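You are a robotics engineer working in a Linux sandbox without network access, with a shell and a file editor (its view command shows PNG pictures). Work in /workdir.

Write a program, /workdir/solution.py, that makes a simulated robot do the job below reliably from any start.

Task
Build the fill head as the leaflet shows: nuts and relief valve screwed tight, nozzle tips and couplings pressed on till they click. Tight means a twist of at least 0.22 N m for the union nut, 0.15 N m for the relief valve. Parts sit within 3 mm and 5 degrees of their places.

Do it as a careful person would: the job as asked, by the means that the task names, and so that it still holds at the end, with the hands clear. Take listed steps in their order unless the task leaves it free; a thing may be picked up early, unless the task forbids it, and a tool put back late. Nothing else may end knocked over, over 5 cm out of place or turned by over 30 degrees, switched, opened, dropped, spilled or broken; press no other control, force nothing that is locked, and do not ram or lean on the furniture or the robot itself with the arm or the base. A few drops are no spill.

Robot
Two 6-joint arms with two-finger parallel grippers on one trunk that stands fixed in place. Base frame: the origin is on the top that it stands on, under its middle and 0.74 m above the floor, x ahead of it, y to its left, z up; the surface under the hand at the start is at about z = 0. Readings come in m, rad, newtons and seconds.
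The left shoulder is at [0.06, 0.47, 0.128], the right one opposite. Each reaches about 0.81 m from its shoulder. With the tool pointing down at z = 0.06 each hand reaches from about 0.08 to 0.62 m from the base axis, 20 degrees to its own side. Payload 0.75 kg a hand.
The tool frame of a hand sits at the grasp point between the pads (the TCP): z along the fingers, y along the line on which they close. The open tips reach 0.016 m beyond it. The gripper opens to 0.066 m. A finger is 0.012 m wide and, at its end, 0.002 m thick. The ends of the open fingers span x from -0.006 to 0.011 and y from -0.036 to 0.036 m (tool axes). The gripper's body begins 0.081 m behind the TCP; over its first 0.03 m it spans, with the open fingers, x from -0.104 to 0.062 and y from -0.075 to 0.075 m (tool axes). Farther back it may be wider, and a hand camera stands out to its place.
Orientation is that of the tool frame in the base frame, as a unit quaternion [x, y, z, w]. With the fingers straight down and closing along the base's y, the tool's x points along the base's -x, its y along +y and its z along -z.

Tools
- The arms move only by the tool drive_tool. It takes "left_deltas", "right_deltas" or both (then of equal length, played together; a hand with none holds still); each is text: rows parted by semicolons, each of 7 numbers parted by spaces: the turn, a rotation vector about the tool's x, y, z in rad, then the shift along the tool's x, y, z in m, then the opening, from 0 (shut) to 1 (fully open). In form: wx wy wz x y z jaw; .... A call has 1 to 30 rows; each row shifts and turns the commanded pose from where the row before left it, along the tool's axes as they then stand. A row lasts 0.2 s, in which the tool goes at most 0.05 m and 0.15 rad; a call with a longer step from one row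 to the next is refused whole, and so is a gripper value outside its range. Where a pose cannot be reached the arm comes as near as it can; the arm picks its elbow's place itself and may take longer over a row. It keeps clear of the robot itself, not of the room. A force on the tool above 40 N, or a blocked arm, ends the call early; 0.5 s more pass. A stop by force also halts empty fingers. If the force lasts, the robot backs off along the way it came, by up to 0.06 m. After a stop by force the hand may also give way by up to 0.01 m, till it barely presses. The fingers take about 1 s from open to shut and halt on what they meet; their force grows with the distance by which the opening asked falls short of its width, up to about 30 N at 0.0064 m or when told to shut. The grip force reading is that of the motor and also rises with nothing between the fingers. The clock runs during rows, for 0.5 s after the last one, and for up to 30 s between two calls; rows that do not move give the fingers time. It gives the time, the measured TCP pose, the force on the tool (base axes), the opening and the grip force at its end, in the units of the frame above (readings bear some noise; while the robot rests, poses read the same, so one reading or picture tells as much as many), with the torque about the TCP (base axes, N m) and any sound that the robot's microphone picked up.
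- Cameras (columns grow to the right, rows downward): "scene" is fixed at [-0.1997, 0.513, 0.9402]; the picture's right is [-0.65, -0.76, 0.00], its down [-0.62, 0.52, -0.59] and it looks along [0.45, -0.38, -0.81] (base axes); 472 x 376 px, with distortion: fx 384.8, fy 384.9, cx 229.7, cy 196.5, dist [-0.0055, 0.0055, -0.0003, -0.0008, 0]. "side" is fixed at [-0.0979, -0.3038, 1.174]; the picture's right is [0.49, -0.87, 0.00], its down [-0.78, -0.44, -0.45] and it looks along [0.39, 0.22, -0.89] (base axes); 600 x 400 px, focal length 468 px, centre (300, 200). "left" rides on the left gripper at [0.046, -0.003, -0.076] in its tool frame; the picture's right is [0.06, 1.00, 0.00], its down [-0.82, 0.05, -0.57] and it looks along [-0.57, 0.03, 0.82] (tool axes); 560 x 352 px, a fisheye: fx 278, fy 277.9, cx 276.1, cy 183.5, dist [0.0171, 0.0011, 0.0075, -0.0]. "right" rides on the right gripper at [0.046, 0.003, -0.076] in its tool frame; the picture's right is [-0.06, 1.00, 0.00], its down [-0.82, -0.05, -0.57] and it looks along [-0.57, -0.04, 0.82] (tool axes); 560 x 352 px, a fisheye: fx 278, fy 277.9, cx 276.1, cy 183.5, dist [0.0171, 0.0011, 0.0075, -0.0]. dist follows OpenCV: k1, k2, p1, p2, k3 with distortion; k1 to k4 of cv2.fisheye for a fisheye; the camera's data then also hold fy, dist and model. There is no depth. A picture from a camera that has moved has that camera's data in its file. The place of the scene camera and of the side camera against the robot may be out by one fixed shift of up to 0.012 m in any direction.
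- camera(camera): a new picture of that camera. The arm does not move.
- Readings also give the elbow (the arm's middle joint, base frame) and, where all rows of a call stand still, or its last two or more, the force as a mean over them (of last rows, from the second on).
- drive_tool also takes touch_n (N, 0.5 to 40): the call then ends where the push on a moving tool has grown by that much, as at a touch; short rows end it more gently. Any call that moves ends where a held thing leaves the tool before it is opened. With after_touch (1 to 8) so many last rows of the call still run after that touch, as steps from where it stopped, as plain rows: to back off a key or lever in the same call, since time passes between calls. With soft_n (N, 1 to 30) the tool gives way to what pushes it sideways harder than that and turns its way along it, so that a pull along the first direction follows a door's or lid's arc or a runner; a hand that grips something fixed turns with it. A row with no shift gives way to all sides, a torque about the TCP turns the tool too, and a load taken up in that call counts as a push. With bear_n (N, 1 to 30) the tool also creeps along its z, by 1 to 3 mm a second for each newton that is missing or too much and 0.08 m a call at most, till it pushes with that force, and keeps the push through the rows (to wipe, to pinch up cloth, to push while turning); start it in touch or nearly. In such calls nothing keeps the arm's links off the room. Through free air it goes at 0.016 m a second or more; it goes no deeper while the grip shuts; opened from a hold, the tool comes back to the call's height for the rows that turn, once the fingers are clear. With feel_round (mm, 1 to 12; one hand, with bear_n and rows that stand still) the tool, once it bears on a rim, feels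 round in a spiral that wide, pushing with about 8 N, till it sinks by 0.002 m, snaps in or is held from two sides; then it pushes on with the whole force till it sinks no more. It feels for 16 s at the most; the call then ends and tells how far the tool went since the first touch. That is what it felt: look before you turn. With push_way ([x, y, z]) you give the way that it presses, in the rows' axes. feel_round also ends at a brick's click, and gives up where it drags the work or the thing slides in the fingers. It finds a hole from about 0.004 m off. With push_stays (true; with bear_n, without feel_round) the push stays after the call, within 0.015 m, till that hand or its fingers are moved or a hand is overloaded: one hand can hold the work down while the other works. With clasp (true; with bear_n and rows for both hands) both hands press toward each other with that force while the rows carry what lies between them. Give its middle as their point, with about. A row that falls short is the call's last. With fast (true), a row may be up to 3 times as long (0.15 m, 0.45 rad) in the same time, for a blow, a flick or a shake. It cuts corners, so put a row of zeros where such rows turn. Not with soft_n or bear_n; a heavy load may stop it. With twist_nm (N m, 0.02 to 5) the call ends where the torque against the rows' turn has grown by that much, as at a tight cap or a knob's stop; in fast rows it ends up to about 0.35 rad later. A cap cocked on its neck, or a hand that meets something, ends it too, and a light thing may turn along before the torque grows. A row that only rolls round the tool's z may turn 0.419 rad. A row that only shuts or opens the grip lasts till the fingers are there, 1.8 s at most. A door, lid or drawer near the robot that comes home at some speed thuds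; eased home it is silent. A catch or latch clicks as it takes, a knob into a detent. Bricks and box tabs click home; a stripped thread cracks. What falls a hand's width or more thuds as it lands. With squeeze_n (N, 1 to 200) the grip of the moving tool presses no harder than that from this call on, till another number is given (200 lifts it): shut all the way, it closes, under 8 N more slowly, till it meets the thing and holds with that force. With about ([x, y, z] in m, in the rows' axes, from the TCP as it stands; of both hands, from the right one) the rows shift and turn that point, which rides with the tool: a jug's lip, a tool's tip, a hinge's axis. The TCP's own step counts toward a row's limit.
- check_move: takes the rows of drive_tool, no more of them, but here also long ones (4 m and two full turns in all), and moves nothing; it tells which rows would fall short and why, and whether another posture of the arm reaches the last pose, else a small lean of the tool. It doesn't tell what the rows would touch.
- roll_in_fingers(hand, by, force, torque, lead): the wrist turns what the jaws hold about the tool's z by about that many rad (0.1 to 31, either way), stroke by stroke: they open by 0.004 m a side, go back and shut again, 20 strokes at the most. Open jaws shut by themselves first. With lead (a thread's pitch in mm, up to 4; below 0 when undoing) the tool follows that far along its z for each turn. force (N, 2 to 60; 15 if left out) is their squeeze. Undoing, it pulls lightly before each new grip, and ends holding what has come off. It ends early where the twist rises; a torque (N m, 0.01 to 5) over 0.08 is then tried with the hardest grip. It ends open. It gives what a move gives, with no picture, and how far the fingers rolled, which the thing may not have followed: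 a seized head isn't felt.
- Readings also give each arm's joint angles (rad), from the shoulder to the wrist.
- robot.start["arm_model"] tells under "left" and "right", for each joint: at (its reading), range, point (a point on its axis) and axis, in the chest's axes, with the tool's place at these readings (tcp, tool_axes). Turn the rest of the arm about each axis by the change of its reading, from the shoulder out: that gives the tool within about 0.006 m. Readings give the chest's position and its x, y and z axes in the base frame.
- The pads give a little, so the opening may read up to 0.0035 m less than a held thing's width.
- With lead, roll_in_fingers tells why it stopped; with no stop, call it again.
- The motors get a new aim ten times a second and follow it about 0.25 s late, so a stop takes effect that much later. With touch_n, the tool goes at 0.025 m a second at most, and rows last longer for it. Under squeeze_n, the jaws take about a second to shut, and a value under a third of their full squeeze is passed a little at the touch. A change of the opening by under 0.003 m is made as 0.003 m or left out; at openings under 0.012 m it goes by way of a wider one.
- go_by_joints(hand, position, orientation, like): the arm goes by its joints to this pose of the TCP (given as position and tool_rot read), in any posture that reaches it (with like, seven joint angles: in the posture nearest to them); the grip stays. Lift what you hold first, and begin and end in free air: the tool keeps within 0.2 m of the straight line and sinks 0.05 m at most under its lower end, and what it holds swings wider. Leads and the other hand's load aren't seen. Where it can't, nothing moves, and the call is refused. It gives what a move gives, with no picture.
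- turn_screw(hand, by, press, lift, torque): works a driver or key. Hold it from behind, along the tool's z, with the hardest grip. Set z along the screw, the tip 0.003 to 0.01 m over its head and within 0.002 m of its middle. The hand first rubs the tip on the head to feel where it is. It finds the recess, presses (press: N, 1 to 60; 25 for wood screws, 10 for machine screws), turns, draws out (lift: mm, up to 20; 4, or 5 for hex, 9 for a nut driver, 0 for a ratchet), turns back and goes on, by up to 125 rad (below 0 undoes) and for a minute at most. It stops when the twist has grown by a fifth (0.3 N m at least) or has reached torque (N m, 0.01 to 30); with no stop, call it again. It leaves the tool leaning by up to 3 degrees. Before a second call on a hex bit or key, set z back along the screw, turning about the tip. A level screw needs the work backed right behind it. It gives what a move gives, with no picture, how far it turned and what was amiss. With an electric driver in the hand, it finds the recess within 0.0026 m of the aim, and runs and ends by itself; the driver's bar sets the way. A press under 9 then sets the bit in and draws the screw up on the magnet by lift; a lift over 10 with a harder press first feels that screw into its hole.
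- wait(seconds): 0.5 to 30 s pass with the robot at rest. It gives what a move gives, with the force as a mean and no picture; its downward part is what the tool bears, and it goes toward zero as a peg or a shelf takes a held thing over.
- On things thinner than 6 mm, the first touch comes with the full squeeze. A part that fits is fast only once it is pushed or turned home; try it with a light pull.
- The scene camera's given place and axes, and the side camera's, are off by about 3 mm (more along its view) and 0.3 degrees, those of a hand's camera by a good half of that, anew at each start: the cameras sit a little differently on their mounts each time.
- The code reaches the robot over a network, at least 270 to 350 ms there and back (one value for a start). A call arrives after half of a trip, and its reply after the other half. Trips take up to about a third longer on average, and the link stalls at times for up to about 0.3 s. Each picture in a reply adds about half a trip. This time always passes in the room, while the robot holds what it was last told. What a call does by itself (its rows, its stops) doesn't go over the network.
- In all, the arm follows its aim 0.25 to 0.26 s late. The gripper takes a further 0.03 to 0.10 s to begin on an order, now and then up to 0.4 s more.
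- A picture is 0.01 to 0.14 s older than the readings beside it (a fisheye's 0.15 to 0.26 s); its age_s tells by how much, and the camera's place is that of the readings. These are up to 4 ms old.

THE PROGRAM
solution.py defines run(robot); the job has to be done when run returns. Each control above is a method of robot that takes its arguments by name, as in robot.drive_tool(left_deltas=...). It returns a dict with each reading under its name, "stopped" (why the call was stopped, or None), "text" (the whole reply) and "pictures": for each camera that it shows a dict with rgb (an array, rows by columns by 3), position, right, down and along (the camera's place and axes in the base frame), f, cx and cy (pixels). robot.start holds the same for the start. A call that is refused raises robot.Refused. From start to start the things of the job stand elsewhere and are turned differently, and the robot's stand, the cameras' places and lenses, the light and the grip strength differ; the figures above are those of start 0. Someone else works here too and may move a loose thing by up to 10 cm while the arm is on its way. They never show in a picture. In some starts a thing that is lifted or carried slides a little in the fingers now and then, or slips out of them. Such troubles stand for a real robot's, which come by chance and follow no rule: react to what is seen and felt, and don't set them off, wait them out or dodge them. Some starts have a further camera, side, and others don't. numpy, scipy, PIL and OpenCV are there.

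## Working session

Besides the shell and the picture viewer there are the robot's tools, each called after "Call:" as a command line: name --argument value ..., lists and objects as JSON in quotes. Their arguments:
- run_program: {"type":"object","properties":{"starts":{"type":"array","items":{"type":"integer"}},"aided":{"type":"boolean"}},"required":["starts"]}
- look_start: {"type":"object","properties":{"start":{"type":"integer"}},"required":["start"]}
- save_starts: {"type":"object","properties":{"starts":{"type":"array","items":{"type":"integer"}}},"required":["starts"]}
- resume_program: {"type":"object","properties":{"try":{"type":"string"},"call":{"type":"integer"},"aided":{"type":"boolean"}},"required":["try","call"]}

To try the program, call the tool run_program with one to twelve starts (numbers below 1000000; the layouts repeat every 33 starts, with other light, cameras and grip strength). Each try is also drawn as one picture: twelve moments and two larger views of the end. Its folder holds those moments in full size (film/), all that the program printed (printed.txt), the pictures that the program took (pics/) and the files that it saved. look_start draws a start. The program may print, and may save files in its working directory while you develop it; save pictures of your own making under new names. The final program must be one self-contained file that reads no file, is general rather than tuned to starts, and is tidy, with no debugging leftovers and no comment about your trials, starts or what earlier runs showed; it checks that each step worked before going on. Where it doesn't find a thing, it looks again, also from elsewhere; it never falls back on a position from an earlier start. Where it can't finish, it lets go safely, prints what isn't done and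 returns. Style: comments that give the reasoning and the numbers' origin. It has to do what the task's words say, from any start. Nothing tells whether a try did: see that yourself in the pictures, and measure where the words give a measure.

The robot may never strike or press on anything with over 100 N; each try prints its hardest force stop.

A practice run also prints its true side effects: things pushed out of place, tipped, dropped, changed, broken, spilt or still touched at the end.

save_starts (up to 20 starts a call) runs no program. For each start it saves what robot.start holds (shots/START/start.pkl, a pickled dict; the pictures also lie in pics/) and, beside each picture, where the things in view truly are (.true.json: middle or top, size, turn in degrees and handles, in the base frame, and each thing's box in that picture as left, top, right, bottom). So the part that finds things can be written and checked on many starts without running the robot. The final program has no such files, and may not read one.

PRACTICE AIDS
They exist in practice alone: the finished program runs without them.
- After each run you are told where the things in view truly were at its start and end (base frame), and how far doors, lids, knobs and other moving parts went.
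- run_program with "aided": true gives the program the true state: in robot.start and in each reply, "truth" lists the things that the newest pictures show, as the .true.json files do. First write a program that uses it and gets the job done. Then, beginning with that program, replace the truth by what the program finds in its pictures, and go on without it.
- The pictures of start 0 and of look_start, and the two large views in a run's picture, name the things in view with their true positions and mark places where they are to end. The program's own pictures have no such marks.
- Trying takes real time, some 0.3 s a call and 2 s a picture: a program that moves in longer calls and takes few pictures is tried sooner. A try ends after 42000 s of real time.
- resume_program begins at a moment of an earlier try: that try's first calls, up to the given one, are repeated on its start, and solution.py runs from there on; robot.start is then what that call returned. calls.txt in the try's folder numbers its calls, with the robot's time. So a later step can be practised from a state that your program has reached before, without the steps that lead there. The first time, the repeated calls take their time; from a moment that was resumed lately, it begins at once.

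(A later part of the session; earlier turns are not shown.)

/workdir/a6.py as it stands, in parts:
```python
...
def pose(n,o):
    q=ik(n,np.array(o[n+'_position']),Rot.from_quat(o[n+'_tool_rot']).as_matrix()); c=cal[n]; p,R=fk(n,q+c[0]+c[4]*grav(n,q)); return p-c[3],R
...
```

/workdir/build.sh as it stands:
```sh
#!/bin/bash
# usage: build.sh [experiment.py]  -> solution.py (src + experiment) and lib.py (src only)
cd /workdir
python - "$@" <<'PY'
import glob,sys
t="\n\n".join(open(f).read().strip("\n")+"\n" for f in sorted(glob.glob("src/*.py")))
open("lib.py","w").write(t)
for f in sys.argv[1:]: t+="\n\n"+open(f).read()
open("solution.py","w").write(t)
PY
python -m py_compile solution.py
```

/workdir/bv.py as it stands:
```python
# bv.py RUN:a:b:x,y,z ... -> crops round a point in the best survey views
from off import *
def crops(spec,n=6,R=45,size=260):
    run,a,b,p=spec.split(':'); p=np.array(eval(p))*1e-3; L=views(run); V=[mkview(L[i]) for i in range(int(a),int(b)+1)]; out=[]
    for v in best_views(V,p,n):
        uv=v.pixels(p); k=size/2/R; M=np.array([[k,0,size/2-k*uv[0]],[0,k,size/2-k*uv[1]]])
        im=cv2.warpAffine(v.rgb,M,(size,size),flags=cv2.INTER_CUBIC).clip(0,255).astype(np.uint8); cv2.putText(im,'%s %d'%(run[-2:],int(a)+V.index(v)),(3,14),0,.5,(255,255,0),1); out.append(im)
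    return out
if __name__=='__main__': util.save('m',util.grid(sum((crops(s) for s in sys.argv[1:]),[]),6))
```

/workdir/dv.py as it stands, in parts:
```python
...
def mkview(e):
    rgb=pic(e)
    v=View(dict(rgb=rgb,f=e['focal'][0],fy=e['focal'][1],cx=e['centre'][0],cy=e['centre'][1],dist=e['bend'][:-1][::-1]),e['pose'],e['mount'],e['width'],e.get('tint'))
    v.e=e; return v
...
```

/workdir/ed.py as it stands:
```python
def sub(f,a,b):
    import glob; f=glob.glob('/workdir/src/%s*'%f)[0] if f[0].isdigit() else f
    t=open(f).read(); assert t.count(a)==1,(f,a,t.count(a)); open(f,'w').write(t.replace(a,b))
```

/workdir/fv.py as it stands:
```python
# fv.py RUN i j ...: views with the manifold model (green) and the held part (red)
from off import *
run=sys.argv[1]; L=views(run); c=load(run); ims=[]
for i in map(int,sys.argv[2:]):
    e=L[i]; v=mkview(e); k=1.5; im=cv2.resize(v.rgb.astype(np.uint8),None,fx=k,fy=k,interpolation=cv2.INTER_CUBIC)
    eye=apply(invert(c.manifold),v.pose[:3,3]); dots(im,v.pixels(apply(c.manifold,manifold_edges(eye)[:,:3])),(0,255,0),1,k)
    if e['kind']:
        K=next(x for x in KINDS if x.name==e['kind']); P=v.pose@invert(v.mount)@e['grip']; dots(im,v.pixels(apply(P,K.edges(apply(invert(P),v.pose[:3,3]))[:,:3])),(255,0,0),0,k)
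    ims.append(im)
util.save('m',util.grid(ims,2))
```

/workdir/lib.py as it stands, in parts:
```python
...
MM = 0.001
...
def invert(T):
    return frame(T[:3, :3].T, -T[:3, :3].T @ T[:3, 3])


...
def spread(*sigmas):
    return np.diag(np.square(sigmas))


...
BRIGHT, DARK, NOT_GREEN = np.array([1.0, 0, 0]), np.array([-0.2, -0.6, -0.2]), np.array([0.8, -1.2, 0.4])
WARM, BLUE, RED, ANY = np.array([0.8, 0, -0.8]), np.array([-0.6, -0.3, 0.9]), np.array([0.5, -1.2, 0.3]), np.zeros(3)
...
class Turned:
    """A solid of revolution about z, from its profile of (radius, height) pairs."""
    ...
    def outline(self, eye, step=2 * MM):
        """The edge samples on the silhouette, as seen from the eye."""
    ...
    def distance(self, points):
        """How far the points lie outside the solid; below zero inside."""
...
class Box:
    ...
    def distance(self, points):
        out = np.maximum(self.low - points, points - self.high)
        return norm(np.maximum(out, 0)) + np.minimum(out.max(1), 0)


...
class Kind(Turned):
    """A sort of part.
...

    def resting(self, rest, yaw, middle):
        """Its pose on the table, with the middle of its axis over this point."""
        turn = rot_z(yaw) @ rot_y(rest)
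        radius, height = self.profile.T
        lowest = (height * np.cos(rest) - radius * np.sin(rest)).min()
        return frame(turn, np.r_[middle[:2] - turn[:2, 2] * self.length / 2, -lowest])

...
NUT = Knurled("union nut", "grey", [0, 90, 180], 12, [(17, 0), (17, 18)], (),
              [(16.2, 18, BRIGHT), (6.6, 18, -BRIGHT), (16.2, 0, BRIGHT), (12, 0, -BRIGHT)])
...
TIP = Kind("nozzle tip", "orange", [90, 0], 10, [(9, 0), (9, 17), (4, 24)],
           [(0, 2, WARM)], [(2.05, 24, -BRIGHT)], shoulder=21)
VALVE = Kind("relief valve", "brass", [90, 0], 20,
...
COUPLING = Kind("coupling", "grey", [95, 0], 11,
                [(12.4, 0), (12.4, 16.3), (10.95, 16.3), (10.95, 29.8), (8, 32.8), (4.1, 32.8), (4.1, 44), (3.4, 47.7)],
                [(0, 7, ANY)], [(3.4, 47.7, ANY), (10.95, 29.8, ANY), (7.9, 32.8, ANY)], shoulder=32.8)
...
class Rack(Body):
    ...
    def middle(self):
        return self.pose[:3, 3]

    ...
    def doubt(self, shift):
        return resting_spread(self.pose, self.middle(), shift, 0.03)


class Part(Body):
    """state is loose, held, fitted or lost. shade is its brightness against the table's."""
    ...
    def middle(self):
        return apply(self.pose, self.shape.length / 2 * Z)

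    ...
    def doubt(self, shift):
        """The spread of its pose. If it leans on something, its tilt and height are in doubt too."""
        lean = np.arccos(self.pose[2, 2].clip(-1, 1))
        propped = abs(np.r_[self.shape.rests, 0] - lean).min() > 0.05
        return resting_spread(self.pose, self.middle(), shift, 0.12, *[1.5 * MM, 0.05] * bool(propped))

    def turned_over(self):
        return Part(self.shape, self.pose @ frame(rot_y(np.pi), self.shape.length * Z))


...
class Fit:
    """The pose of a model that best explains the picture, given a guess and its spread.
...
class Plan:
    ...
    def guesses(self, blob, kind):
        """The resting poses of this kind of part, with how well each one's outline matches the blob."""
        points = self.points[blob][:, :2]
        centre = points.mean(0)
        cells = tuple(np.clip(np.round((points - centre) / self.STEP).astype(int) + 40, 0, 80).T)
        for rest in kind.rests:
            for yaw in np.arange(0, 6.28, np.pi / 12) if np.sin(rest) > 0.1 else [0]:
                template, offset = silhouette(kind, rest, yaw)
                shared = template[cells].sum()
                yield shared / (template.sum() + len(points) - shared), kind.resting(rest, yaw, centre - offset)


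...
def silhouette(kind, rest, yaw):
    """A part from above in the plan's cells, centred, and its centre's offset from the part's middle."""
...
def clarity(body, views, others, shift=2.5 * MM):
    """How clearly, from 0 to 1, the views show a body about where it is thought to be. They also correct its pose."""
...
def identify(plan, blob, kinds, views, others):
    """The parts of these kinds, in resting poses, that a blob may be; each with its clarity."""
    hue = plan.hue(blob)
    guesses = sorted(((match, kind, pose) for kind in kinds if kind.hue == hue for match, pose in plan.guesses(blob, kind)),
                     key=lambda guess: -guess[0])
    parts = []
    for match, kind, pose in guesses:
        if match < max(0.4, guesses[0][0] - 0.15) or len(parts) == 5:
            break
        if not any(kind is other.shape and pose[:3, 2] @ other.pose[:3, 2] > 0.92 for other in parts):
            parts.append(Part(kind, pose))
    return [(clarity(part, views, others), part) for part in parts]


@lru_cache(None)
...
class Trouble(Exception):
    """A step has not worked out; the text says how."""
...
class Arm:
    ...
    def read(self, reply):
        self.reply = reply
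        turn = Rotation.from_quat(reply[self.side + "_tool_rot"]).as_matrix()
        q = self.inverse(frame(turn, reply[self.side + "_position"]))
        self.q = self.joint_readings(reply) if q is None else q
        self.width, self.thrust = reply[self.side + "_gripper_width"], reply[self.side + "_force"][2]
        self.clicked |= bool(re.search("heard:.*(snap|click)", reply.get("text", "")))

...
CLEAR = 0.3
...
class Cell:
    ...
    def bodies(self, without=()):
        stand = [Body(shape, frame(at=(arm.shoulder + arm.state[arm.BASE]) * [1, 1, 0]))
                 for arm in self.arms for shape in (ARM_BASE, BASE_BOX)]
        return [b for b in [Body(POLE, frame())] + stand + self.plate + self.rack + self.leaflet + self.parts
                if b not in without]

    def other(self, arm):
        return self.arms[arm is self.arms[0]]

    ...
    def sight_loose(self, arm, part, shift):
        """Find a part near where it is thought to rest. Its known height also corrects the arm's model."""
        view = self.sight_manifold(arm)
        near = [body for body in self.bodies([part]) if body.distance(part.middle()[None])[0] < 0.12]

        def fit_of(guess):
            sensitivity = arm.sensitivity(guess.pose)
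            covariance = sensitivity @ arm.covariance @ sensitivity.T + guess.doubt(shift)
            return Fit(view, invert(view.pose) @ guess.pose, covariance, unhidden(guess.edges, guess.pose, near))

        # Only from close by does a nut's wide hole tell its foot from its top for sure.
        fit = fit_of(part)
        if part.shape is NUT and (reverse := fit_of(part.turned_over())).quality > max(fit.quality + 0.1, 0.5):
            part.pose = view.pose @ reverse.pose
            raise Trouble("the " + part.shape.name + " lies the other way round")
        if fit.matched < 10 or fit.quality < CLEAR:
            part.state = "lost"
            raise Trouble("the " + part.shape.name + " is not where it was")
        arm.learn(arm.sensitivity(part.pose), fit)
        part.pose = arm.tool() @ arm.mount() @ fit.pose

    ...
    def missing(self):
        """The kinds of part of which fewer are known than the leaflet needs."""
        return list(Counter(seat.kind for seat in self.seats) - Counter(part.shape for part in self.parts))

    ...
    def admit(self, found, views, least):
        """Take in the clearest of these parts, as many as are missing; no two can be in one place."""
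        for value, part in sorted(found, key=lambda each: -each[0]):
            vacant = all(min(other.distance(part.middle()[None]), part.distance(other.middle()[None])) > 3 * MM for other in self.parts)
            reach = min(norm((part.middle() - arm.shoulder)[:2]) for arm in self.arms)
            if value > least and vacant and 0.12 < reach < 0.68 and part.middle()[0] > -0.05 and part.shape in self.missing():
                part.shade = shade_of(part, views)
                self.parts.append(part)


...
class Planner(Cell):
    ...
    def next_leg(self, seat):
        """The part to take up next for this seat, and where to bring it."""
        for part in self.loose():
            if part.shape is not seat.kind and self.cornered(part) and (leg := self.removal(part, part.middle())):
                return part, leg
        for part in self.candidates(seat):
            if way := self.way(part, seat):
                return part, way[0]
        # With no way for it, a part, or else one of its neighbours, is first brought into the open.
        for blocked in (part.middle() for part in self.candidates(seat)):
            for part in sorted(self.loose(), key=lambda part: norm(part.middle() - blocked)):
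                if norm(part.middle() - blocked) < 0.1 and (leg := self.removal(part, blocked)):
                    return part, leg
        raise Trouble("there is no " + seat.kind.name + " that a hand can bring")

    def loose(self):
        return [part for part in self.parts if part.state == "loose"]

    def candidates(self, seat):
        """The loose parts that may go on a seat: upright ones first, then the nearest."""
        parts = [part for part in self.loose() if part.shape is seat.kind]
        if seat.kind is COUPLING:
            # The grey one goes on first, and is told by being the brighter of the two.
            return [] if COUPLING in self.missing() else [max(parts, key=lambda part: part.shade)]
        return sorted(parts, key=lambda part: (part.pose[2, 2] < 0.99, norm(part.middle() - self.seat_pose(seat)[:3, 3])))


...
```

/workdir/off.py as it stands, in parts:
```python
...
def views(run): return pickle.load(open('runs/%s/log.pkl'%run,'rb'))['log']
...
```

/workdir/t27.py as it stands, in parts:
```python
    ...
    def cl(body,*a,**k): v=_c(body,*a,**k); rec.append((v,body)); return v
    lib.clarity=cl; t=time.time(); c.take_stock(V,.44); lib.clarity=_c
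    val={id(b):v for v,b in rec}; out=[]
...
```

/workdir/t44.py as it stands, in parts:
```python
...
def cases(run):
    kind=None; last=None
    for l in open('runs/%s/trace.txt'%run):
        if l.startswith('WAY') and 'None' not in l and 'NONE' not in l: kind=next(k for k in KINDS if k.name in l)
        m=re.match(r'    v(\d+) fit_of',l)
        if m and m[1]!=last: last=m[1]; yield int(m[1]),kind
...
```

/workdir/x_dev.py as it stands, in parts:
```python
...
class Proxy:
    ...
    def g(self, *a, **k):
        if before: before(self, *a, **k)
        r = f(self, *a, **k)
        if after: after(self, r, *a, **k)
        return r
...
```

```bash
cd /workdir; cat > e9.py <<'E'
from ed import sub
sub('25','[(0, 2, WARM)], [(2.05, 24, -BRIGHT)], shoulder=21)','[(0, 2, WARM)], [(2.05, 24, -BRIGHT), (4.8, -0.05, -BRIGHT)], shoulder=21)')
sub('50','''        # Only from close by does a nut's wide hole tell its foot from its top for sure.
        fit = fit_of(part)
        if part.shape is NUT and (reverse''','''        # Only from close by does the wide hole of a nut or a tip tell its foot from its top for sure.
        fit = fit_of(part)
        if part.shape in (NUT, TIP) and (reverse''')
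sub('50','if fit.matched < 10 or fit.quality < CLEAR:','if fit.matched < 10 or max(fit.quality, fit.share - 0.1) < CLEAR:')
sub('35','''            parts.append(Part(kind, pose))
    return [(clarity(part, views, others), part) for part in parts]''','''            parts.append(Part(kind, pose))
            matches.append(match)
    # A black part's edges are faint on the dark table, but its blob tells: a true one matches by 0.8, a shadow by 0.5.
    return [(clarity(part, views, others) + 0.6 * (match - 0.6), part) for match, part in zip(matches, parts)]''')
sub('35','''    parts = []
    for match''','''    parts, matches = [], []
    for match''')
sub('50','''            vacant = all(min(other.distance(part.middle()[None]), part.distance(other.middle()[None])) > 3 * MM for other in self.parts)
''','''            vacant = (all(body.distance(part.middle()[None]) > 3 * MM for body in self.bodies())
                      and all(part.distance(other.middle()[None]) > 3 * MM for other in self.parts))
''')
sub('58','''            # The grey one goes on first, and is told by being the brighter of the two.
            return [] if COUPLING in self.missing() else [max(parts, key=lambda part: part.shade)]
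''','''            # The grey one goes on first, and is told by being at least 1.7 times as bright as the black one.
            parts.sort(key=lambda part: -part.shade)
            told = len(parts) < 2 or parts[0].shade > 1.3 * parts[1].shade
            return parts[:1] if told and COUPLING not in self.missing() else []
''')
sub('58','''        raise Trouble("there is no " + seat.kind.name + " that a hand can bring")''','''        # What was taken for such a part may be something else, so all of them are sought afresh.
        for part in self.loose():
            part.state = "lost" if part.shape is seat.kind else part.state
        raise Trouble("there is no " + seat.kind.name + " that a hand can bring")''')
E
PYTHONPATH=. python e9.py; ./build.sh x_dev.py; python fv.py 047_start29 355 356 357 358; n=$(grep -n "v354 " runs/047_start29/trace.txt | head -1 | cut -d: -f1); sed -n "$((n-12)),$((n+22))p" runs/047_start29/trace.txt | cut -c1-130
```

```text
   part coupling [ 364. -270.   13.] tilt 96 shade 1.68
   part coupling [ 209. -217.   11.] tilt 95 shade 0.52
   part nozzle tip [ 134. -152.    9.] tilt 90 shade 0.96
WAY nozzle tip 1 [ 134. -152.    9.] r-52(2.4+2.5) > l0(0.7+1.9)
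  1629 3445s r [ 129 -151   57] off [1.9 0.7 2.1] w27.8 g0 F [-1  2  4] Mz -0.14 
    v353 sight_manifold n21 sh1.00 q1.00 d [0.7 0.4 1.2] ax [-0.2 -0.  -0. ]
    v353 fit_of n26 sh0.43 q0.36 d [5.4 1.2 0.8] ax [ 0.1 -6.7 -0.4]
  1631 3448s r [ 130 -151   19] off [-1.4  0.9  0.6] w27.8 g0 F [-1  3  4] Mz -0.15 
  1632 3450s r [ 131 -152   20] off [-0.7  0.2  0.7] w27.8 g0 F [-1  2  4] Mz -0.14 
  1633 3451s r [ 132 -152   15] off [0.4 0.3 0.5] w27.8 g0 F [-1  3  4] Mz -0.18 
  1634 3453s r [ 132 -152   15] off [0.6 0.1 0.4] w16.4 g33 F [-2  1  6] Mz -0.09 
  1635 3455s r [ 132 -153   55] off [ 0.7 -0.2  0.4] w16.4 g33 F [-1 -2 -6] Mz 0.16 
    v354 held n16 q0.25/0.29 
  1638 3465s r [215 154  55] off [-0.6 -1.5 -3.8] w16.4 g33 F [ -1 -12   1] Mz -0.11 
    v355 sight_manifold n22 sh0.79 q0.75 d [-0.2 -0.4 -0.8] ax [ 0.   0.1 -0. ]
    v355 held n10 q0.15/0.22 
  1640 3468s r [215 155  23] off [-0.4 -0.9  1.1] w16.4 g33 F [0 3 3] Mz -0.20 
  1641 3470s r [215 155  16] off [-0.3 -0.5  0.6] w16.4 g33 F [-1 -5  7] Mz -0.20 
SINK nozzle tip -1.8 of -1.0 F7
  1642 3472s r [215 155  17] off [-0.3 -0.4  0.8] w28.4 g0 F [ 0 -2  0] Mz 0.18 
  1643 3475s r [215 156  57] off [-0.5  0.7 -0.8] w28.4 g0 F [ 1 -2 -4] Mz 0.20 
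    v356 sight_manifold n21 sh0.78 q0.76 d [-0.2 -0.4 -0.7] ax [ 0.  0. -0.]
    v356 fit_of n25 sh0.40 q0.35 d [ 8.5  0.6 -4.9] ax [-0.   0.9 -0. ]
WAY nozzle tip 1 [228. 163.  11.] l0(0.9+1.9)
  1646 3485s r [ 301 -600  271] off [1.3 0.4 1.2] w28.4 g0 F [ 7 -4  6] Mz 0.01 
  1647 3490s l [229 156  60] off [-1.2 -3.9  0.8] w28.1 g0 F [0 0 3] Mz 0.00 
    v357 sight_manifold n48 sh0.59 q0.57 d [-0.1  0.4 -0.1] ax [-0.1 -0.  -0. ]
    v357 fit_of n20 sh0.34 q0.28 d [-5.  -6.8  0.5] ax [ 0.6  0.5 -0. ]
TROUBLE the nozzle tip is not where it was < sight_loose take bring step assemble
=== checkpoint 1648 trouble
  1649 3492s l [228 157  59] off [-0.4  0.6 -1.4] w28.1 g0 F [-3  6  0] Mz 0.00 
  1650 3496s l [301 601 270] off [1.2 1.5 0.4] w28.1 g0 F [ 0 -1 -5] Mz -0.04 
  1651 3503s l [240 202 230] off [-0.4  2.3 -0.2] w66.0 g0 F [ 1 -1  4] Mz 0.06 
    v358 sight_manifold n139 sh0.94 q0.85 d [-0.   0.  -0.5] ax [ 0.  0. -0.]
  1653 3508s l [241 199 230] off [ 1.3 -0.7  0.4] w66.0 g0 F [-5  7 -6] Mz 0.02 
```

View /workdir/v/m.png

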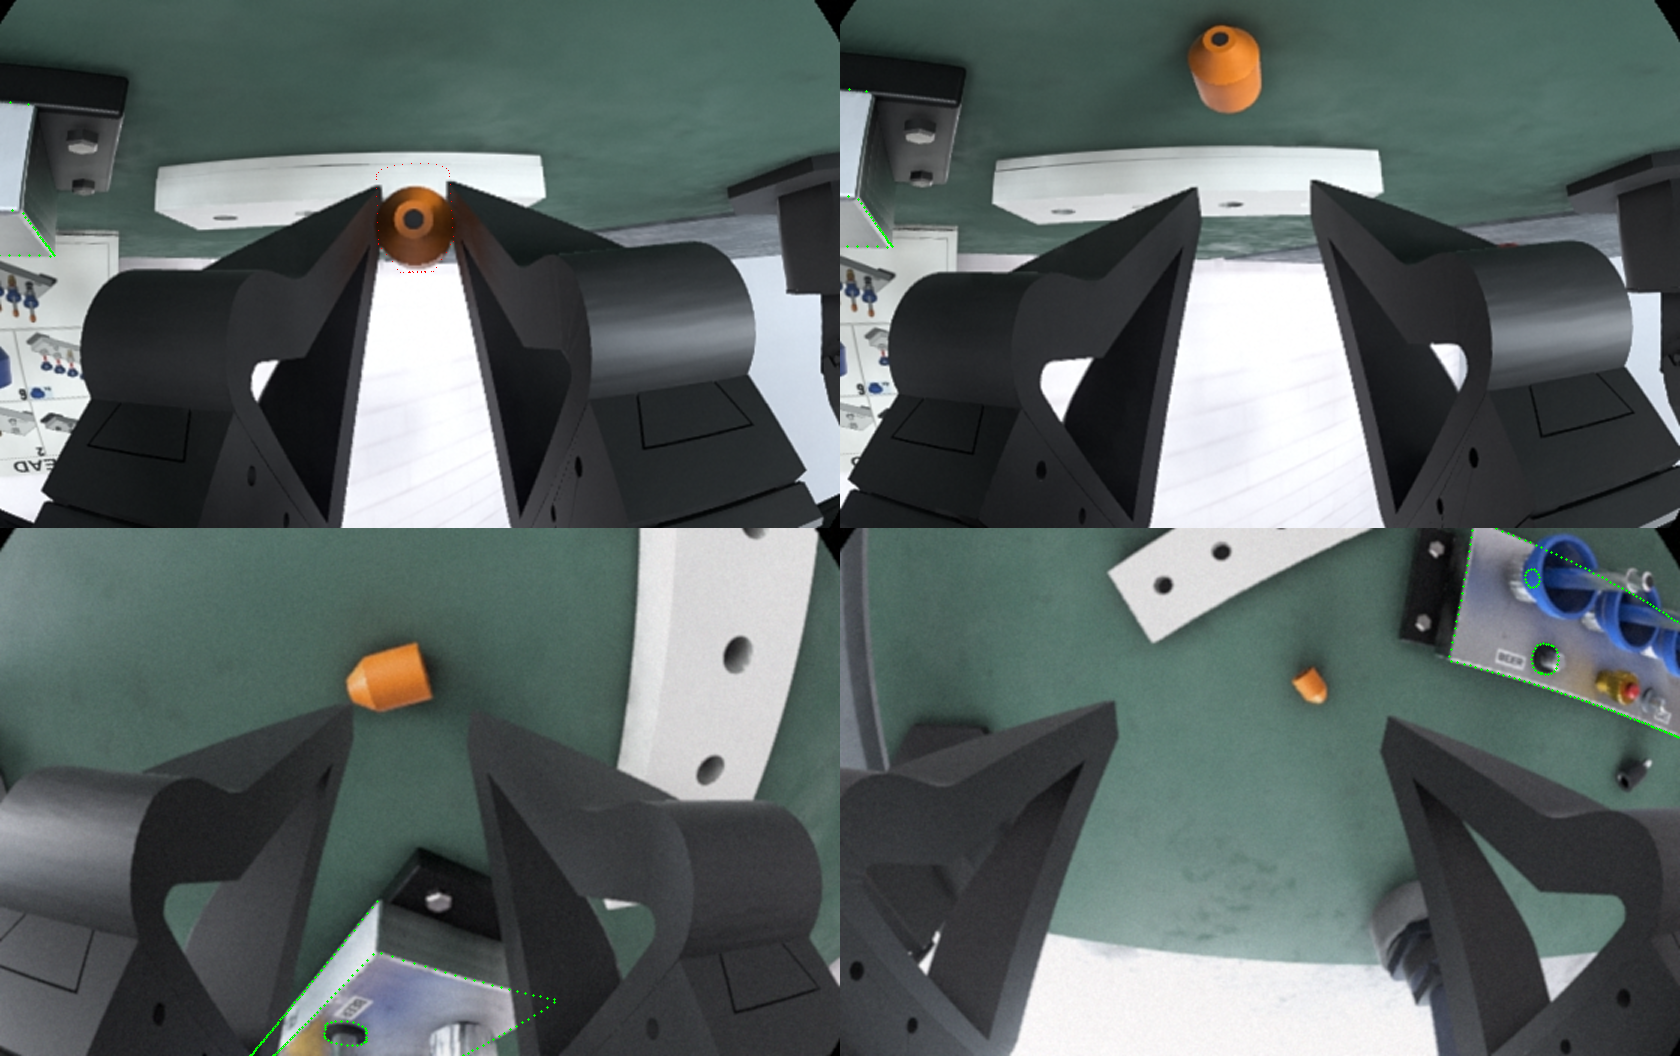

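```bash
cd /workdir; cat > e10.py <<'E'
from ed import sub
sub('25','''    def resting(self, rest, yaw, middle):''','''    def attitudes(self, count):
        """The ways in which it can rest, as (rest, yaw), with so many yaws for each lying one."""
        return [(rest, 2 * np.pi * k / count) for rest in self.rests for k in range(count if np.sin(rest) > 0.1 else 1)]

    def resting(self, rest, yaw, middle):''')
sub('35','''        for rest in kind.rests:
            for yaw in np.arange(0, 6.28, np.pi / 12) if np.sin(rest) > 0.1 else [0]:
                template, offset = silhouette(kind, rest, yaw)
                shared = template[cells].sum()
                yield shared / (template.sum() + len(points) - shared), kind.resting(rest, yaw, centre - offset)
''','''        for rest, yaw in kind.attitudes(24):
            template, offset = silhouette(kind, rest, yaw)
            shared = template[cells].sum()
            yield shared / (template.sum() + len(points) - shared), kind.resting(rest, yaw, centre - offset)
''')
sub('50','''        # Only from close by does the wide hole of a nut or a tip tell its foot from its top for sure.
        fit = fit_of(part)
        if part.shape in (NUT, TIP) and (reverse := fit_of(part.turned_over())).quality > max(fit.quality + 0.1, 0.5):
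            part.pose = view.pose @ reverse.pose
            raise Trouble("the " + part.shape.name + " lies the other way round")
        if fit.matched < 10 or max(fit.quality, fit.share - 0.1) < CLEAR:
            part.state = "lost"
            raise Trouble("the " + part.shape.name + " is not where it was")
''','''        # Only from close by does the wide hole of a nut or a tip tell its foot from its top for sure.
        kind, fit = part.shape, fit_of(part)
        rivals = [part.turned_over()] if kind in (NUT, TIP) else []
        if fit.quality < 0.55:
            rivals += [Part(kind, kind.resting(*attitude, part.middle())) for attitude in kind.attitudes(12)]
        rival = max(map(fit_of, rivals), key=lambda each: each.quality, default=fit)
        if rival.matched >= 20 and rival.quality > max(fit.quality + 0.15, 0.55):
            part.pose = view.pose @ rival.pose
            raise Trouble("the " + kind.name + " lies another way round")
        if fit.matched < 10 or max(fit.quality, fit.share - 0.1) < CLEAR:
            part.state = "lost"
            raise Trouble("the " + kind.name + " is not where it was")
''')
E
PYTHONPATH=. python e10.py; ./build.sh x_dev.py; cat > t45.py <<'E'
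# rivals in the recorded close-ups
from t44 import *
for run in sys.argv[1:]:
    L=views(run); o=[]
    for i,kind in cases(run):
        e=L[i]; v=mkview(e); g=next(f for f in e['fits'] if f[0]=='fit_of'); p=Part(kind,v.pose@g[2])
        fo=lambda q: Fit(v,invert(v.pose)@q.pose,q.doubt(2.5*MM)+spread(*[3e-3]*3,*[1*MM]*3),q.edges)
        f=fo(p); R=[p.turned_over()]*(kind in (NUT,TIP))
        if f.quality<.55: R+=[Part(kind,kind.resting(*a,p.middle())) for a in kind.attitudes(12)]
        t=time.time(); r=max(map(fo,R),key=lambda f:f.quality,default=f)
        if f.quality<.55 and r.quality>.2 or r.quality>f.quality+.03: o.append('%d %s %.2f/%.2f n%d %ddeg%s'%(i,kind.name.split()[-1],f.quality,r.quality,r.matched,np.degrees(np.arccos(np.clip(f.pose[:3,2]@r.pose[:3,2],-1,1))),' FLIP'*bool(r.matched>=20 and r.quality>max(f.quality+.15,.55))))
    print(run[-3:],' | '.join(o),flush=True)
E
python t45.py $(ls runs | grep -E '^045') & python t45.py $(ls runs | grep -E '^047') > /tmp/b.txt; wait; cat /tmp/b.txt
```

```text
t23 90 nut 0.03/0.08 n0 90deg | 261 coupling 0.44/0.44 n74 3deg | 264 coupling 0.47/0.47 n78 0deg
t24 
t25 
t26 51 coupling 0.53/0.53 n81 0deg
t27 48 valve 0.27/0.36 n22 31deg
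t28 
t52 260 coupling 0.54/0.54 n80 0deg
t55 
t29 353 tip 0.35/0.99 n59 90deg FLIP | 356 tip 0.29/0.94 n67 90deg FLIP | 357 tip 0.27/0.83 n55 89deg FLIP | 418 coupling 0.48/0.48 n84 0deg | 421 coupling 0.48/0.48 n87 0deg
t30 253 coupling 0.49/0.48 n86 0deg | 256 coupling 0.53/0.53 n88 0deg
t31 
t32 216 coupling 0.54/0.53 n91 0deg
t42 205 coupling 0.49/0.49 n84 0deg | 208 coupling 0.31/0.39 n64 0deg | 209 coupling 0.53/0.55 n32 162deg
t43 85 coupling 0.48/0.48 n82 0deg | 88 coupling 0.42/0.42 n67 0deg | 310 coupling 0.41/0.44 n69 1deg | 313 coupling 0.48/0.48 n79 0deg
t44 178 tip 0.45/0.85 n55 179deg FLIP | 181 tip 0.46/0.83 n55 179deg FLIP | 182 tip 0.39/0.71 n51 179deg FLIP | 185 tip 0.39/0.73 n61 177deg FLIP | 186 tip 0.76/0.86 n55 178deg | 248 tip 0.31/0.37 n26 118deg | 298 coupling 0.45/0.47 n79 0deg | 301 coupling 0.46/0.46 n88 0deg
t88 84 coupling 0.50/0.51 n83 0deg | 87 coupling 0.39/0.39 n61 0deg | 244 coupling 0.42/0.42 n66 0deg | 247 coupling 0.52/0.52 n93 0deg | 252 coupling 0.54/0.54 n84 0deg
```

```bash
cd /workdir; sed -i 's/lib.clarity=cl; t=time.time()/lib.clarity=cl; _i=lib.identify\n    def idn(*a):\n        r=_i(*a); rec[-len(r) or len(rec):]=r; return r\n    lib.identify=idn; t=time.time()/; s/lib.clarity=_c$/lib.clarity=_c; lib.identify=_i/' t27.py; python t27.py $(ls runs | grep -E '^045') & python t27.py $(ls runs | grep -E '^047') > /tmp/b.txt; wait; cat /tmp/b.txt
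```

```text
045_start23 12s rack 0.59 tube 0.65/0.66 nut 0.94/0.95 bell 0.92/0.93 tip 0.77/0.78 valve 0.73 coupling 0.62/0.89 sh 1.39 0.56 miss [] [] | margin 0.24 nut(388,224,9 t179) | stray -0.01 nut(23,374,17 t90)
045_start24 16s rack 0.61 tube 0.70/0.71 nut 1.05/1.05 bell 0.97/1.00 tip 0.76/0.79 valve 0.59 coupling 0.74/0.74 sh 1.29 0.66 miss [] [] | margin 0.17 valve(202,9,12 t90) | stray 0.30 nut(-74,386,17 t90)
045_start25 15s rack 0.58 tube 0.67/0.69 nut 0.94/1.05 bell 0.90/0.93 tip 0.73/0.79 valve 0.57 coupling 0.77/0.81 sh 1.34 0.67 miss [] [] | margin 0.12 valve(20,-288,13 t90) | stray 0.23 tube(125,542,8 t93)
045_start26 16s rack 0.62 tube 0.62/0.67 nut 1.01/1.02 bell 0.90/0.97 tip 0.69/0.77 valve 0.60 coupling 0.78/0.88 sh 1.56 0.38 miss [] [] | margin 0.12 valve(158,-217,13 t90) | stray 0.22 coupling(19,-376,11 t94)
045_start27 28s rack 0.65 tube 0.65/0.66 nut 1.00/1.00 bell 0.91/0.91 tip 0.63/0.74 valve  coupling 0.75/0.81 sh 1.36 0.72 miss ['relief valve'] [] | margin 0.16 tip(374,-6,8 t89) | stray 0.41 valve(86,23,12 t90)
045_start28 29s rack 0.67 tube 0.71/0.73 nut 1.01/1.02 bell 0.96/1.00 tip 0.75/0.76 valve 0.63 coupling 0.62/0.90 sh 1.49 0.49 miss [] [] | margin 0.18 valve(91,-251,12 t90) | stray 0.43 coupling(193,74,11 t95)
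045_start52 14s rack 0.64 tube 0.66/0.71 nut 0.94/1.00 bell 0.98/1.04 tip 0.75/0.76 valve 0.53 coupling 0.90/0.94 sh 1.56 0.93 miss [] [] | margin 0.05 valve(81,-242,13 t89) | stray 0.22 tube(132,-536,8 t92)
045_start55 15s rack 0.55 tube 0.62/0.66 nut 0.93/0.94 bell 0.97/0.98 tip 0.81/0.82 valve 0.61 coupling 0.68/0.87 sh 1.50 0.44 miss [] [] | margin 0.16 valve(152,-112,12 t89) | stray 0.13 nut(161,503,17 t90)
047_start29 14s rack 0.62 tube 0.59/0.63 nut 0.92/0.92 bell 0.97/1.00 tip 0.76/0.76 valve 0.69 coupling 0.62/0.93 sh 1.69 0.52 miss [] [] | margin 0.12 tip(498,-473,8 t89) | stray 0.21 tube(137,406,8 t93)
047_start30 14s rack 0.56 tube 0.73/0.74 nut 1.01/1.02 bell 0.85/0.99 tip 0.72/0.79 valve 0.75 coupling 0.65/0.81 sh 1.05 0.54 miss [] [] | margin 0.28 valve(323,-421,13 t90) | stray 0.14 nut(101,-565,17 t90)
047_start31 14s rack 0.62 tube 0.65/0.66 nut 0.86/0.95 bell 0.80/0.81 tip 0.59/0.71 valve 0.61 coupling 0.52/0.86 sh 1.55 0.51 miss [] ['coupling(416,-225,11 t94)'] | margin 0.00 coupling(416,-225,11 t94) | stray 0.06 nut(23,-562,17 t90)
047_start32 16s rack 0.55 tube 0.62/0.66 nut 0.95/0.98 bell 1.01/1.02 tip 0.69/0.78 valve 0.58 coupling 0.78/0.80 sh 0.93 0.54 miss [] [] | margin 0.12 valve(195,-326,13 t90) | stray 0.20 coupling(26,377,11 t94)
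047_start42 15s rack 0.57 tube 0.75/0.75 nut 0.94/0.96 bell 0.85/0.93 tip 0.74/0.76 valve 0.74 coupling 0.59/0.84 sh 1.38 0.56 miss [] [] | margin 0.20 tip(136,-142,9 t89) | stray 0.30 coupling(17,384,11 t94)
047_start43 14s rack 0.55 tube 0.56/0.57 nut 0.91/0.91 bell 0.80/0.87 tip 0.71/0.73 valve 0.46 coupling 0.57/0.78 sh 1.19 0.57 miss [] [] | margin 0.04 valve(143,-348,13 t90) | stray 0.10 nut(14,-377,17 t90)
047_start44 14s rack 0.51 tube 0.66/0.66 nut 0.98/0.99 bell 0.88/0.93 tip 0.74/0.78 valve 0.66 coupling 0.69/0.89 sh 1.43 0.60 miss [] ['tip(499,-209,9 t89)'] | margin 0.00 tip(499,-209,9 t89) | stray 0.38 tube(-73,591,8 t93)
047_start88 16s rack 0.65 tube 0.62/0.62 nut 0.87/0.90 bell 0.85/0.88 tip 0.73/0.73 valve 0.45 coupling 0.53/0.84 sh 1.51 0.42 miss [] [] | margin 0.09 valve(152,-111,12 t90) | stray 0.13 nut(110,560,17 t90)
```

```bash
cd /workdir; PYTHONPATH=. python - <<'E'
from ed import sub
sub('35','0.6 * (match - 0.6), part)','0.6 * max(match - 0.6, 0), part)')
E
./build.sh x_dev.py; python t27.py 045_start27 047_start43 047_start88 045_start52 | cut -c1-230; python bv.py 045_start27:14:47:86,23,12 047_start43:14:48:143,-348,13 047_start88:14:47:152,-111,12
```

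```text
045_start27 28s rack 0.65 tube 0.65/0.66 nut 1.00/1.00 bell 0.91/0.91 tip 0.71/0.74 valve  coupling 0.75/0.81 sh 1.36 0.72 miss ['relief valve'] [] | margin 0.16 tip(374,-6,8 t89) | stray 0.42 valve(86,23,12 t90)
047_start43 14s rack 0.55 tube 0.56/0.57 nut 0.91/0.91 bell 0.80/0.87 tip 0.73/0.75 valve 0.46 coupling 0.57/0.78 sh 1.19 0.57 miss [] [] | margin 0.04 valve(143,-348,13 t90) | stray 0.18 nut(14,-377,17 t90)
047_start88 17s rack 0.65 tube 0.62/0.62 nut 0.87/0.90 bell 0.85/0.88 tip 0.73/0.74 valve 0.45 coupling 0.53/0.84 sh 1.51 0.42 miss [] [] | margin 0.09 valve(152,-111,12 t90) | stray 0.21 nut(25,-566,17 t90)
045_start52 13s rack 0.64 tube 0.66/0.71 nut 0.94/1.00 bell 0.98/1.04 tip 0.75/0.76 valve 0.53 coupling 0.90/0.94 sh 1.56 0.93 miss [] [] | margin 0.05 valve(81,-242,13 t89) | stray 0.28 tube(132,-536,8 t92)
```

View /workdir/v/m.png

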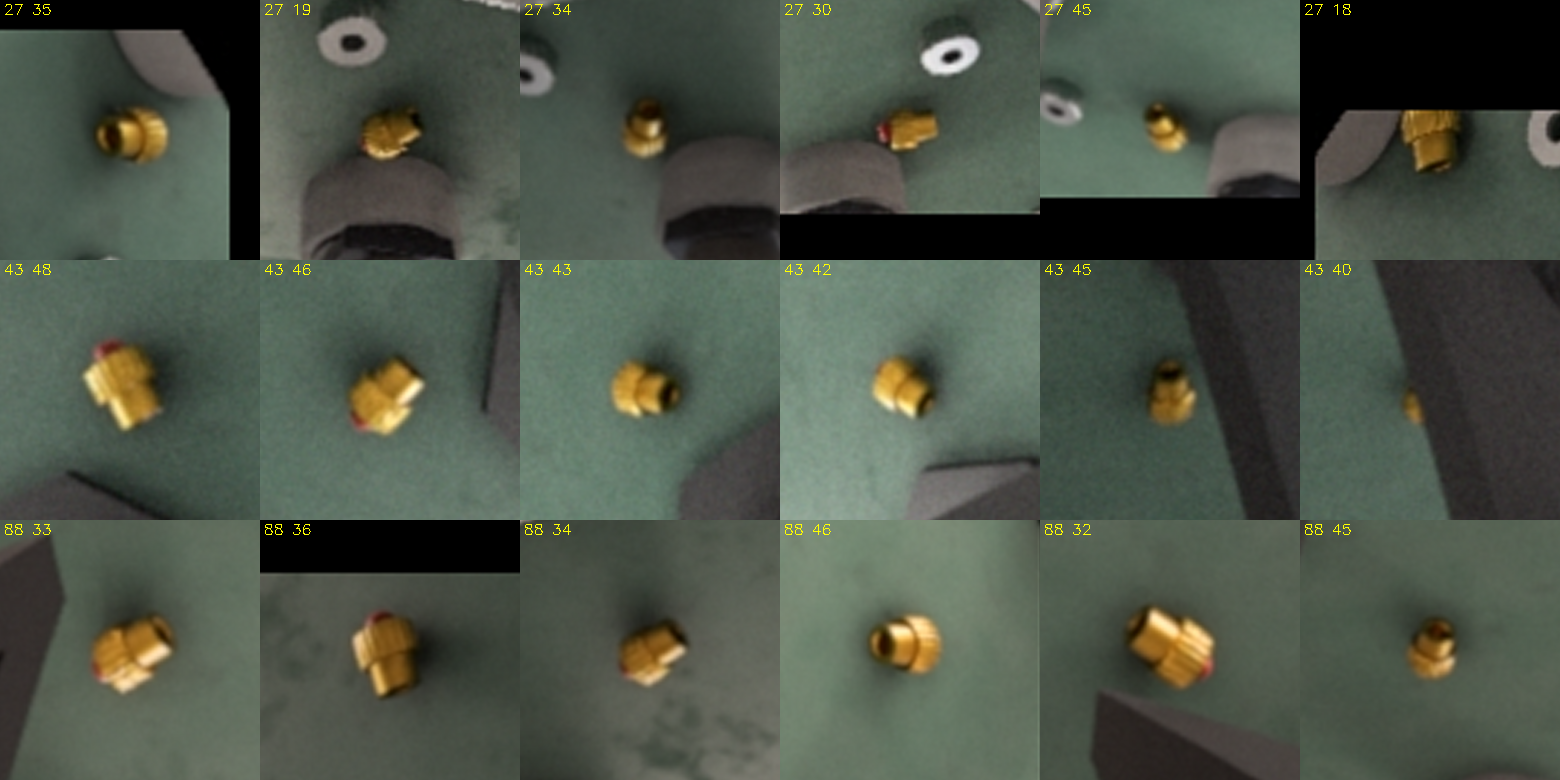

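```bash
cd /workdir; cat > e11.py <<'E'
from ed import sub
sub('25','''class Polished(Kind):''','''class Brass(Kind):
    """Its knurled collar shines too unevenly to be placed by; but lying, it stands out from the green table."""

    def marks(self, eye, lying):
        return [Turned.outline(self, eye) + np.r_[np.zeros(9), WARM]] if lying else super().marks(eye, lying)


class Polished(Kind):''')
sub('25','VALVE = Kind(','VALVE = Brass(')
E
cp -r src /tmp/src_bak; PYTHONPATH=. python e11.py; ./build.sh x_dev.py; (python t27.py 045_start27 047_start43 047_start88 045_start52 045_start25 045_start26| cut -c1-230) & python t44.py no $(ls runs | grep -E '^04[57]') | grep valve; wait
```

```text
relief valve 25 median -0.37 27/48 0.16/0.26 | 23/48 0.63/0.38 | 43/89 0.64/0.38 | 88/88 0.68/0.42 | 26/52 0.67/0.41 | 25/56 0.67/0.37 | 32/52 0.73/0.39 | 42/49 0.72/0.37 | 52/48 0.76/0.40 | 27/89 0.74/0.38 | 24/48 0.78/0.42 | 44/48 0.76/0.39 | 29/49 0.76/0.38 | 31/124 0.66/0.27
045_start27 15s rack 0.65 tube 0.65/0.66 nut 1.00/1.00 bell 0.91/0.91 tip 0.71/0.74 valve 0.54 coupling 0.75/0.81 sh 1.36 0.72 miss [] ['valve(86,24,12 t90)'] | margin 0.00 valve(86,24,12 t90) | stray 0.25 nut(164,433,17 t90)
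047_start43 14s rack 0.55 tube 0.56/0.57 nut 0.91/0.91 bell 0.80/0.87 tip 0.73/0.75 valve 0.57 coupling 0.57/0.78 sh 1.19 0.57 miss [] [] | margin 0.14 tip(596,-317,8 t89) | stray 0.18 nut(14,-377,17 t90)
047_start88 16s rack 0.65 tube 0.62/0.62 nut 0.87/0.90 bell 0.85/0.88 tip 0.73/0.74 valve 0.58 coupling 0.53/0.84 sh 1.51 0.42 miss [] [] | margin 0.19 coupling(375,23,11 t94) | stray 0.21 nut(25,-566,17 t90)
045_start52 15s rack 0.64 tube 0.66/0.71 nut 0.94/1.00 bell 0.98/1.04 tip 0.75/0.76 valve 0.64 coupling 0.90/0.94 sh 1.56 0.93 miss [] [] | margin 0.19 valve(80,-241,12 t89) | stray 0.28 tube(132,-536,8 t92)
045_start25 16s rack 0.58 tube 0.67/0.69 nut 0.94/1.05 bell 0.90/0.93 tip 0.75/0.79 valve 0.61 coupling 0.77/0.81 sh 1.34 0.67 miss [] [] | margin 0.16 valve(19,-291,12 t89) | stray 0.31 tube(125,542,8 t93)
045_start26 15s rack 0.62 tube 0.62/0.67 nut 1.01/1.02 bell 0.90/0.97 tip 0.74/0.77 valve 0.70 coupling 0.78/0.88 sh 1.56 0.38 miss [] [] | margin 0.22 tip(370,-20,9 t90) | stray 0.33 coupling(4,555,11 t95)
```

```bash
cd /workdir; PYTHONPATH=. python - <<'E'
from ed import sub
sub('50','        view.fit = fit\n','')
sub('30','            self.samples = np.c_[uv + normals * offset[:, None], good]\n','')
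E
./build.sh; cat > un.py <<'E'
import ast,re,collections
t=open('lib.py').read(); tree=ast.parse(t); names=set()
for n in ast.walk(tree):
    if isinstance(n,(ast.FunctionDef,ast.ClassDef)): names.add(n.name)
    if isinstance(n,ast.Name) and isinstance(n.ctx,ast.Store): names.add(n.id)
    if isinstance(n,ast.Attribute) and isinstance(n.ctx,ast.Store): names.add(n.attr)
    if isinstance(n,ast.alias): names.add(n.asname or n.name)
    if isinstance(n,ast.arg): names.add(n.arg)
loads=collections.Counter()
for n in ast.walk(tree):
    if isinstance(n,ast.Name) and isinstance(n.ctx,ast.Load): loads[n.id]+=1
    if isinstance(n,ast.Attribute) and isinstance(n.ctx,ast.Load): loads[n.attr]+=1
print('unused',sorted(n for n in names if not loads[n]))
print('long lines',sum(len(l)>130 for l in t.split('\n')), 'max',max(map(len,t.split('\n'))),'lines',t.count('\n'))
E
python un.py; cat src/10_geometry.py src/45_space.py
```

```text
unused ['KINDS', '_', 'angle_between', 'at_height']
long lines 2 max 139 lines 2250
import re
from collections import Counter, namedtuple
from functools import lru_cache
from itertools import islice, product

import cv2
import numpy as np
from scipy.ndimage import binary_dilation, binary_erosion, label
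from scipy.spatial import ConvexHull
from scipy.spatial.transform import Rotation

X, Y, Z = np.eye(3)
MM = 0.001


# --------------------------------------------------------------------------
# Poses: 4 x 4 matrices. A twist is a turn (rad) followed by a shift (m).
# --------------------------------------------------------------------------

def rot_y(a):
    c, s = np.cos(a), np.sin(a)
    return np.array([[c, 0, s], [0, 1, 0], [-s, 0, c]])


def rot_z(a):
    c, s = np.cos(a), np.sin(a)
    return np.array([[c, -s, 0], [s, c, 0], [0, 0, 1]])


def frame(turn=None, at=(0, 0, 0)):
    T = np.eye(4)
    if turn is not None:
        T[:3, :3] = turn
    T[:3, 3] = at
    return T


def invert(T):
    return frame(T[:3, :3].T, -T[:3, :3].T @ T[:3, 3])


def apply(T, points):
    return np.asarray(points) @ T[:3, :3].T + T[:3, 3]


def shifted(T, by):
    return frame(at=by) @ T


def from_twist(x):
    return frame(cv2.Rodrigues(np.array(x[:3], float))[0], x[3:])


def to_twist(T):
    return np.r_[Rotation.from_matrix(T[:3, :3]).as_rotvec(), T[:3, 3]]


def steps(poses):
    """The twists that lead from each pose to the next."""
    return [to_twist(invert(a) @ b) for a, b in zip(poses, poses[1:])]


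def carry_over(T):
    """The matrix that takes a small twist in T's own axes to one in its parent's."""
    R, (x, y, z) = T[:3, :3], T[:3, 3]
    skew = np.array([[0, -z, y], [z, 0, -x], [-y, x, 0]])
    return np.block([[R, np.zeros((3, 3))], [skew @ R, R]])


def norm(v):
    return np.linalg.norm(v, axis=-1)


def unit(v):
    return v / (norm(v)[..., None] + 1e-12)


def angle_between(a, b):
    return np.arccos(np.clip(unit(a) @ unit(b), -1, 1))


def heading(v):
    return np.arctan2(v[1], v[0])


def wrap(a):
    return (a + np.pi) % (2 * np.pi) - np.pi


def along(axis, at):
    """A pose at this point with its z along this axis."""
    axis = unit(np.asarray(axis, float))
    return frame(rot_z(heading(axis)) @ rot_y(np.arccos(np.clip(axis[2], -1, 1))), at)


def spread(*sigmas):
    return np.diag(np.square(sigmas))


# --------------------------------------------------------------------------
# Free space.
# --------------------------------------------------------------------------

# Behind the fingers, in tool axes: their rail, the fisheye on its bracket, a second
# camera's housing, and motor with wrist. Last the forearm, in its own axes.
HAND_BODY = [Hull(Box(*ends).corners) for ends in (
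    ((-20, -77, -104), (30, 77, -79)), ((-40, -50, -125), (30, 50, -85)), ((30, -12, -110), (62, 12, -72)),
    ((-124, -24, -140), (-30, 24, -92)), ((-36, -42, -230), (42, 42, -100)))]
FOREARM_BODY = Hull(Box((-32, -40, -300), (32, 40, 30)).corners)
POLE = Turned([(60, 0), (60, 45), (40, 45), (40, 600)])
ARM_BASE, BASE_BOX = Turned([(103, 0), (103, 8), (72, 79), (42, 79), (42, 190)]), Box((-195, -52, 0), (-60, 52, 65))
# The other arm, roughly: upper arm, forearm and hand, each in its own axes.
LIMBS = Box((-40, -50, 0), (90, 50, 340)), Box((-40, -50, 0), (40, 50, 300)), Box((-125, -80, -230), (65, 80, 20))


@lru_cache(None)
def hand_hulls(width_mm):
    return [Hull(finger_corners(width_mm * MM, side)) for side in (1, -1)] + HAND_BODY


class Space:
    """Tells how near an arm comes to a set of bodies and to the table."""

    FAR = 30 * MM

    def __init__(self, bodies, floor=0.0):
        self.columns, self.floor = np.vstack([body.skin() for body in bodies]).T.copy(), floor
        self.squares = (self.columns ** 2).sum(0)

    def around(self, T, z):
        """The points within 0.2 m of a place on a frame's z axis, as columns in that frame's axes."""
        centre = T[:3, 3] + z * T[:3, 2]
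        near = self.squares - 2 * centre @ self.columns < 0.2 ** 2 - centre @ centre
        return T[:3, :3].T @ (self.columns.compress(near, 1) - T[:3, 3:])

    def gaps(self, arm, q, width, load=None):
        """The gaps to the bodies, to the table and to where the robot may bar the hand.

        load is a hull that rides with the tool. The fingertips may come close to the table.
        """
        _, _, wrist, tool = (shifted(T, arm.state[arm.BASE]) for T in arm.links(q + arm.state[arm.OFFSETS]))
        hand = hand_hulls(round(width / MM))
        hulls, points = hand + ([load] if load else []), self.around(tool, -0.08)
        heights = [(hull.corners @ tool[2, :3]).min() + tool[2, 3] - self.floor for hull in hulls]
        gap = FOREARM_BODY.gap(self.around(wrist, -0.13), self.FAR)
        for hull in hulls:
            gap = hull.gap(points, gap)
        return np.array([gap, min(min(heights[:2]) + 5 * MM, *heights[2:]), arm.berth(q) - BERTH_DOUBT])

    def passes(self, arm, path, width, load, margin):
        """Whether the joint path keeps the margin; near its ends, only as much as they have."""
        first, last = (self.gaps(arm, q, width, load) - 2 * MM for q in (path[0], path[-1]))
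        for a, b in zip(path, path[1:]):
            count = 1 + int(sweep(b - a) / 0.03)
            for q in np.linspace(a, b, count, endpoint=False)[::-1]:
                needed = np.minimum(first + 5 * margin * sweep(q - path[0]), last + 5 * margin * sweep(q - path[-1]))
                if (self.gaps(arm, q, width, load) < np.minimum(needed, [margin, margin, margin / 4])).any():
                    return False
        return True

    def route(self, arm, goal, width, load, rng, margin=20 * MM):
        """Joint values that lead to the goal: straight if that is free, else over the top."""
        start = arm.q
        if self.passes(arm, [start, goal], width, load, margin):
            return [goal]
        lifts = [(0.05, 0), (0.1, 0), (0.1, 0.08), (0.18, 0.03), (0.26, 0.05), (0.26, 0.18)]
        for attempt in range(120):
            up, back = lifts[attempt % len(lifts)]
            vias = [raised(arm, start, up, back), raised(arm, goal, up, back)]
            if attempt >= len(lifts):
                detour = np.mean(vias, 0) + rng.normal(0, 1, 6) * [0.3, 0.25, 0.25, 0.3, 0.3, 0.6]
                vias = [vias[0]] * rng.integers(2) + [np.clip(detour, LOWEST, HIGHEST)] + [vias[1]] * rng.integers(2)
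            if self.passes(arm, [start, *vias, goal], width, load, margin * (1 - attempt / 140)):
                return [*vias, goal]
        raise Trouble("no free way for the " + arm.side + " arm")


def sweep(change):
    """About how far any point of the hand goes for this change of the joints."""
    return norm(change * [0.55, 0.55, 0.4, 0.17, 0.22, 0.13])


def raised(arm, q, up, back):
    """The posture with the wrist higher and drawn back, and the tool turned as little as may be."""
    T = arm.forward(q)
    wrist = T[:3, 3] - HAND * T[:3, 2] - arm.shoulder
    height = min(wrist[2] + up, max(wrist[2], 0.46))
    out = np.clip(norm(wrist[:2]) - back, min(norm(wrist[:2]), 0.25), np.sqrt(0.59 ** 2 - height ** 2))
    lifted = arm.inverse(shifted(T, np.r_[unit(wrist[:2]) * out, height] - wrist))
    return q if lifted is None else np.clip(lifted, LOWEST, HIGHEST)
```

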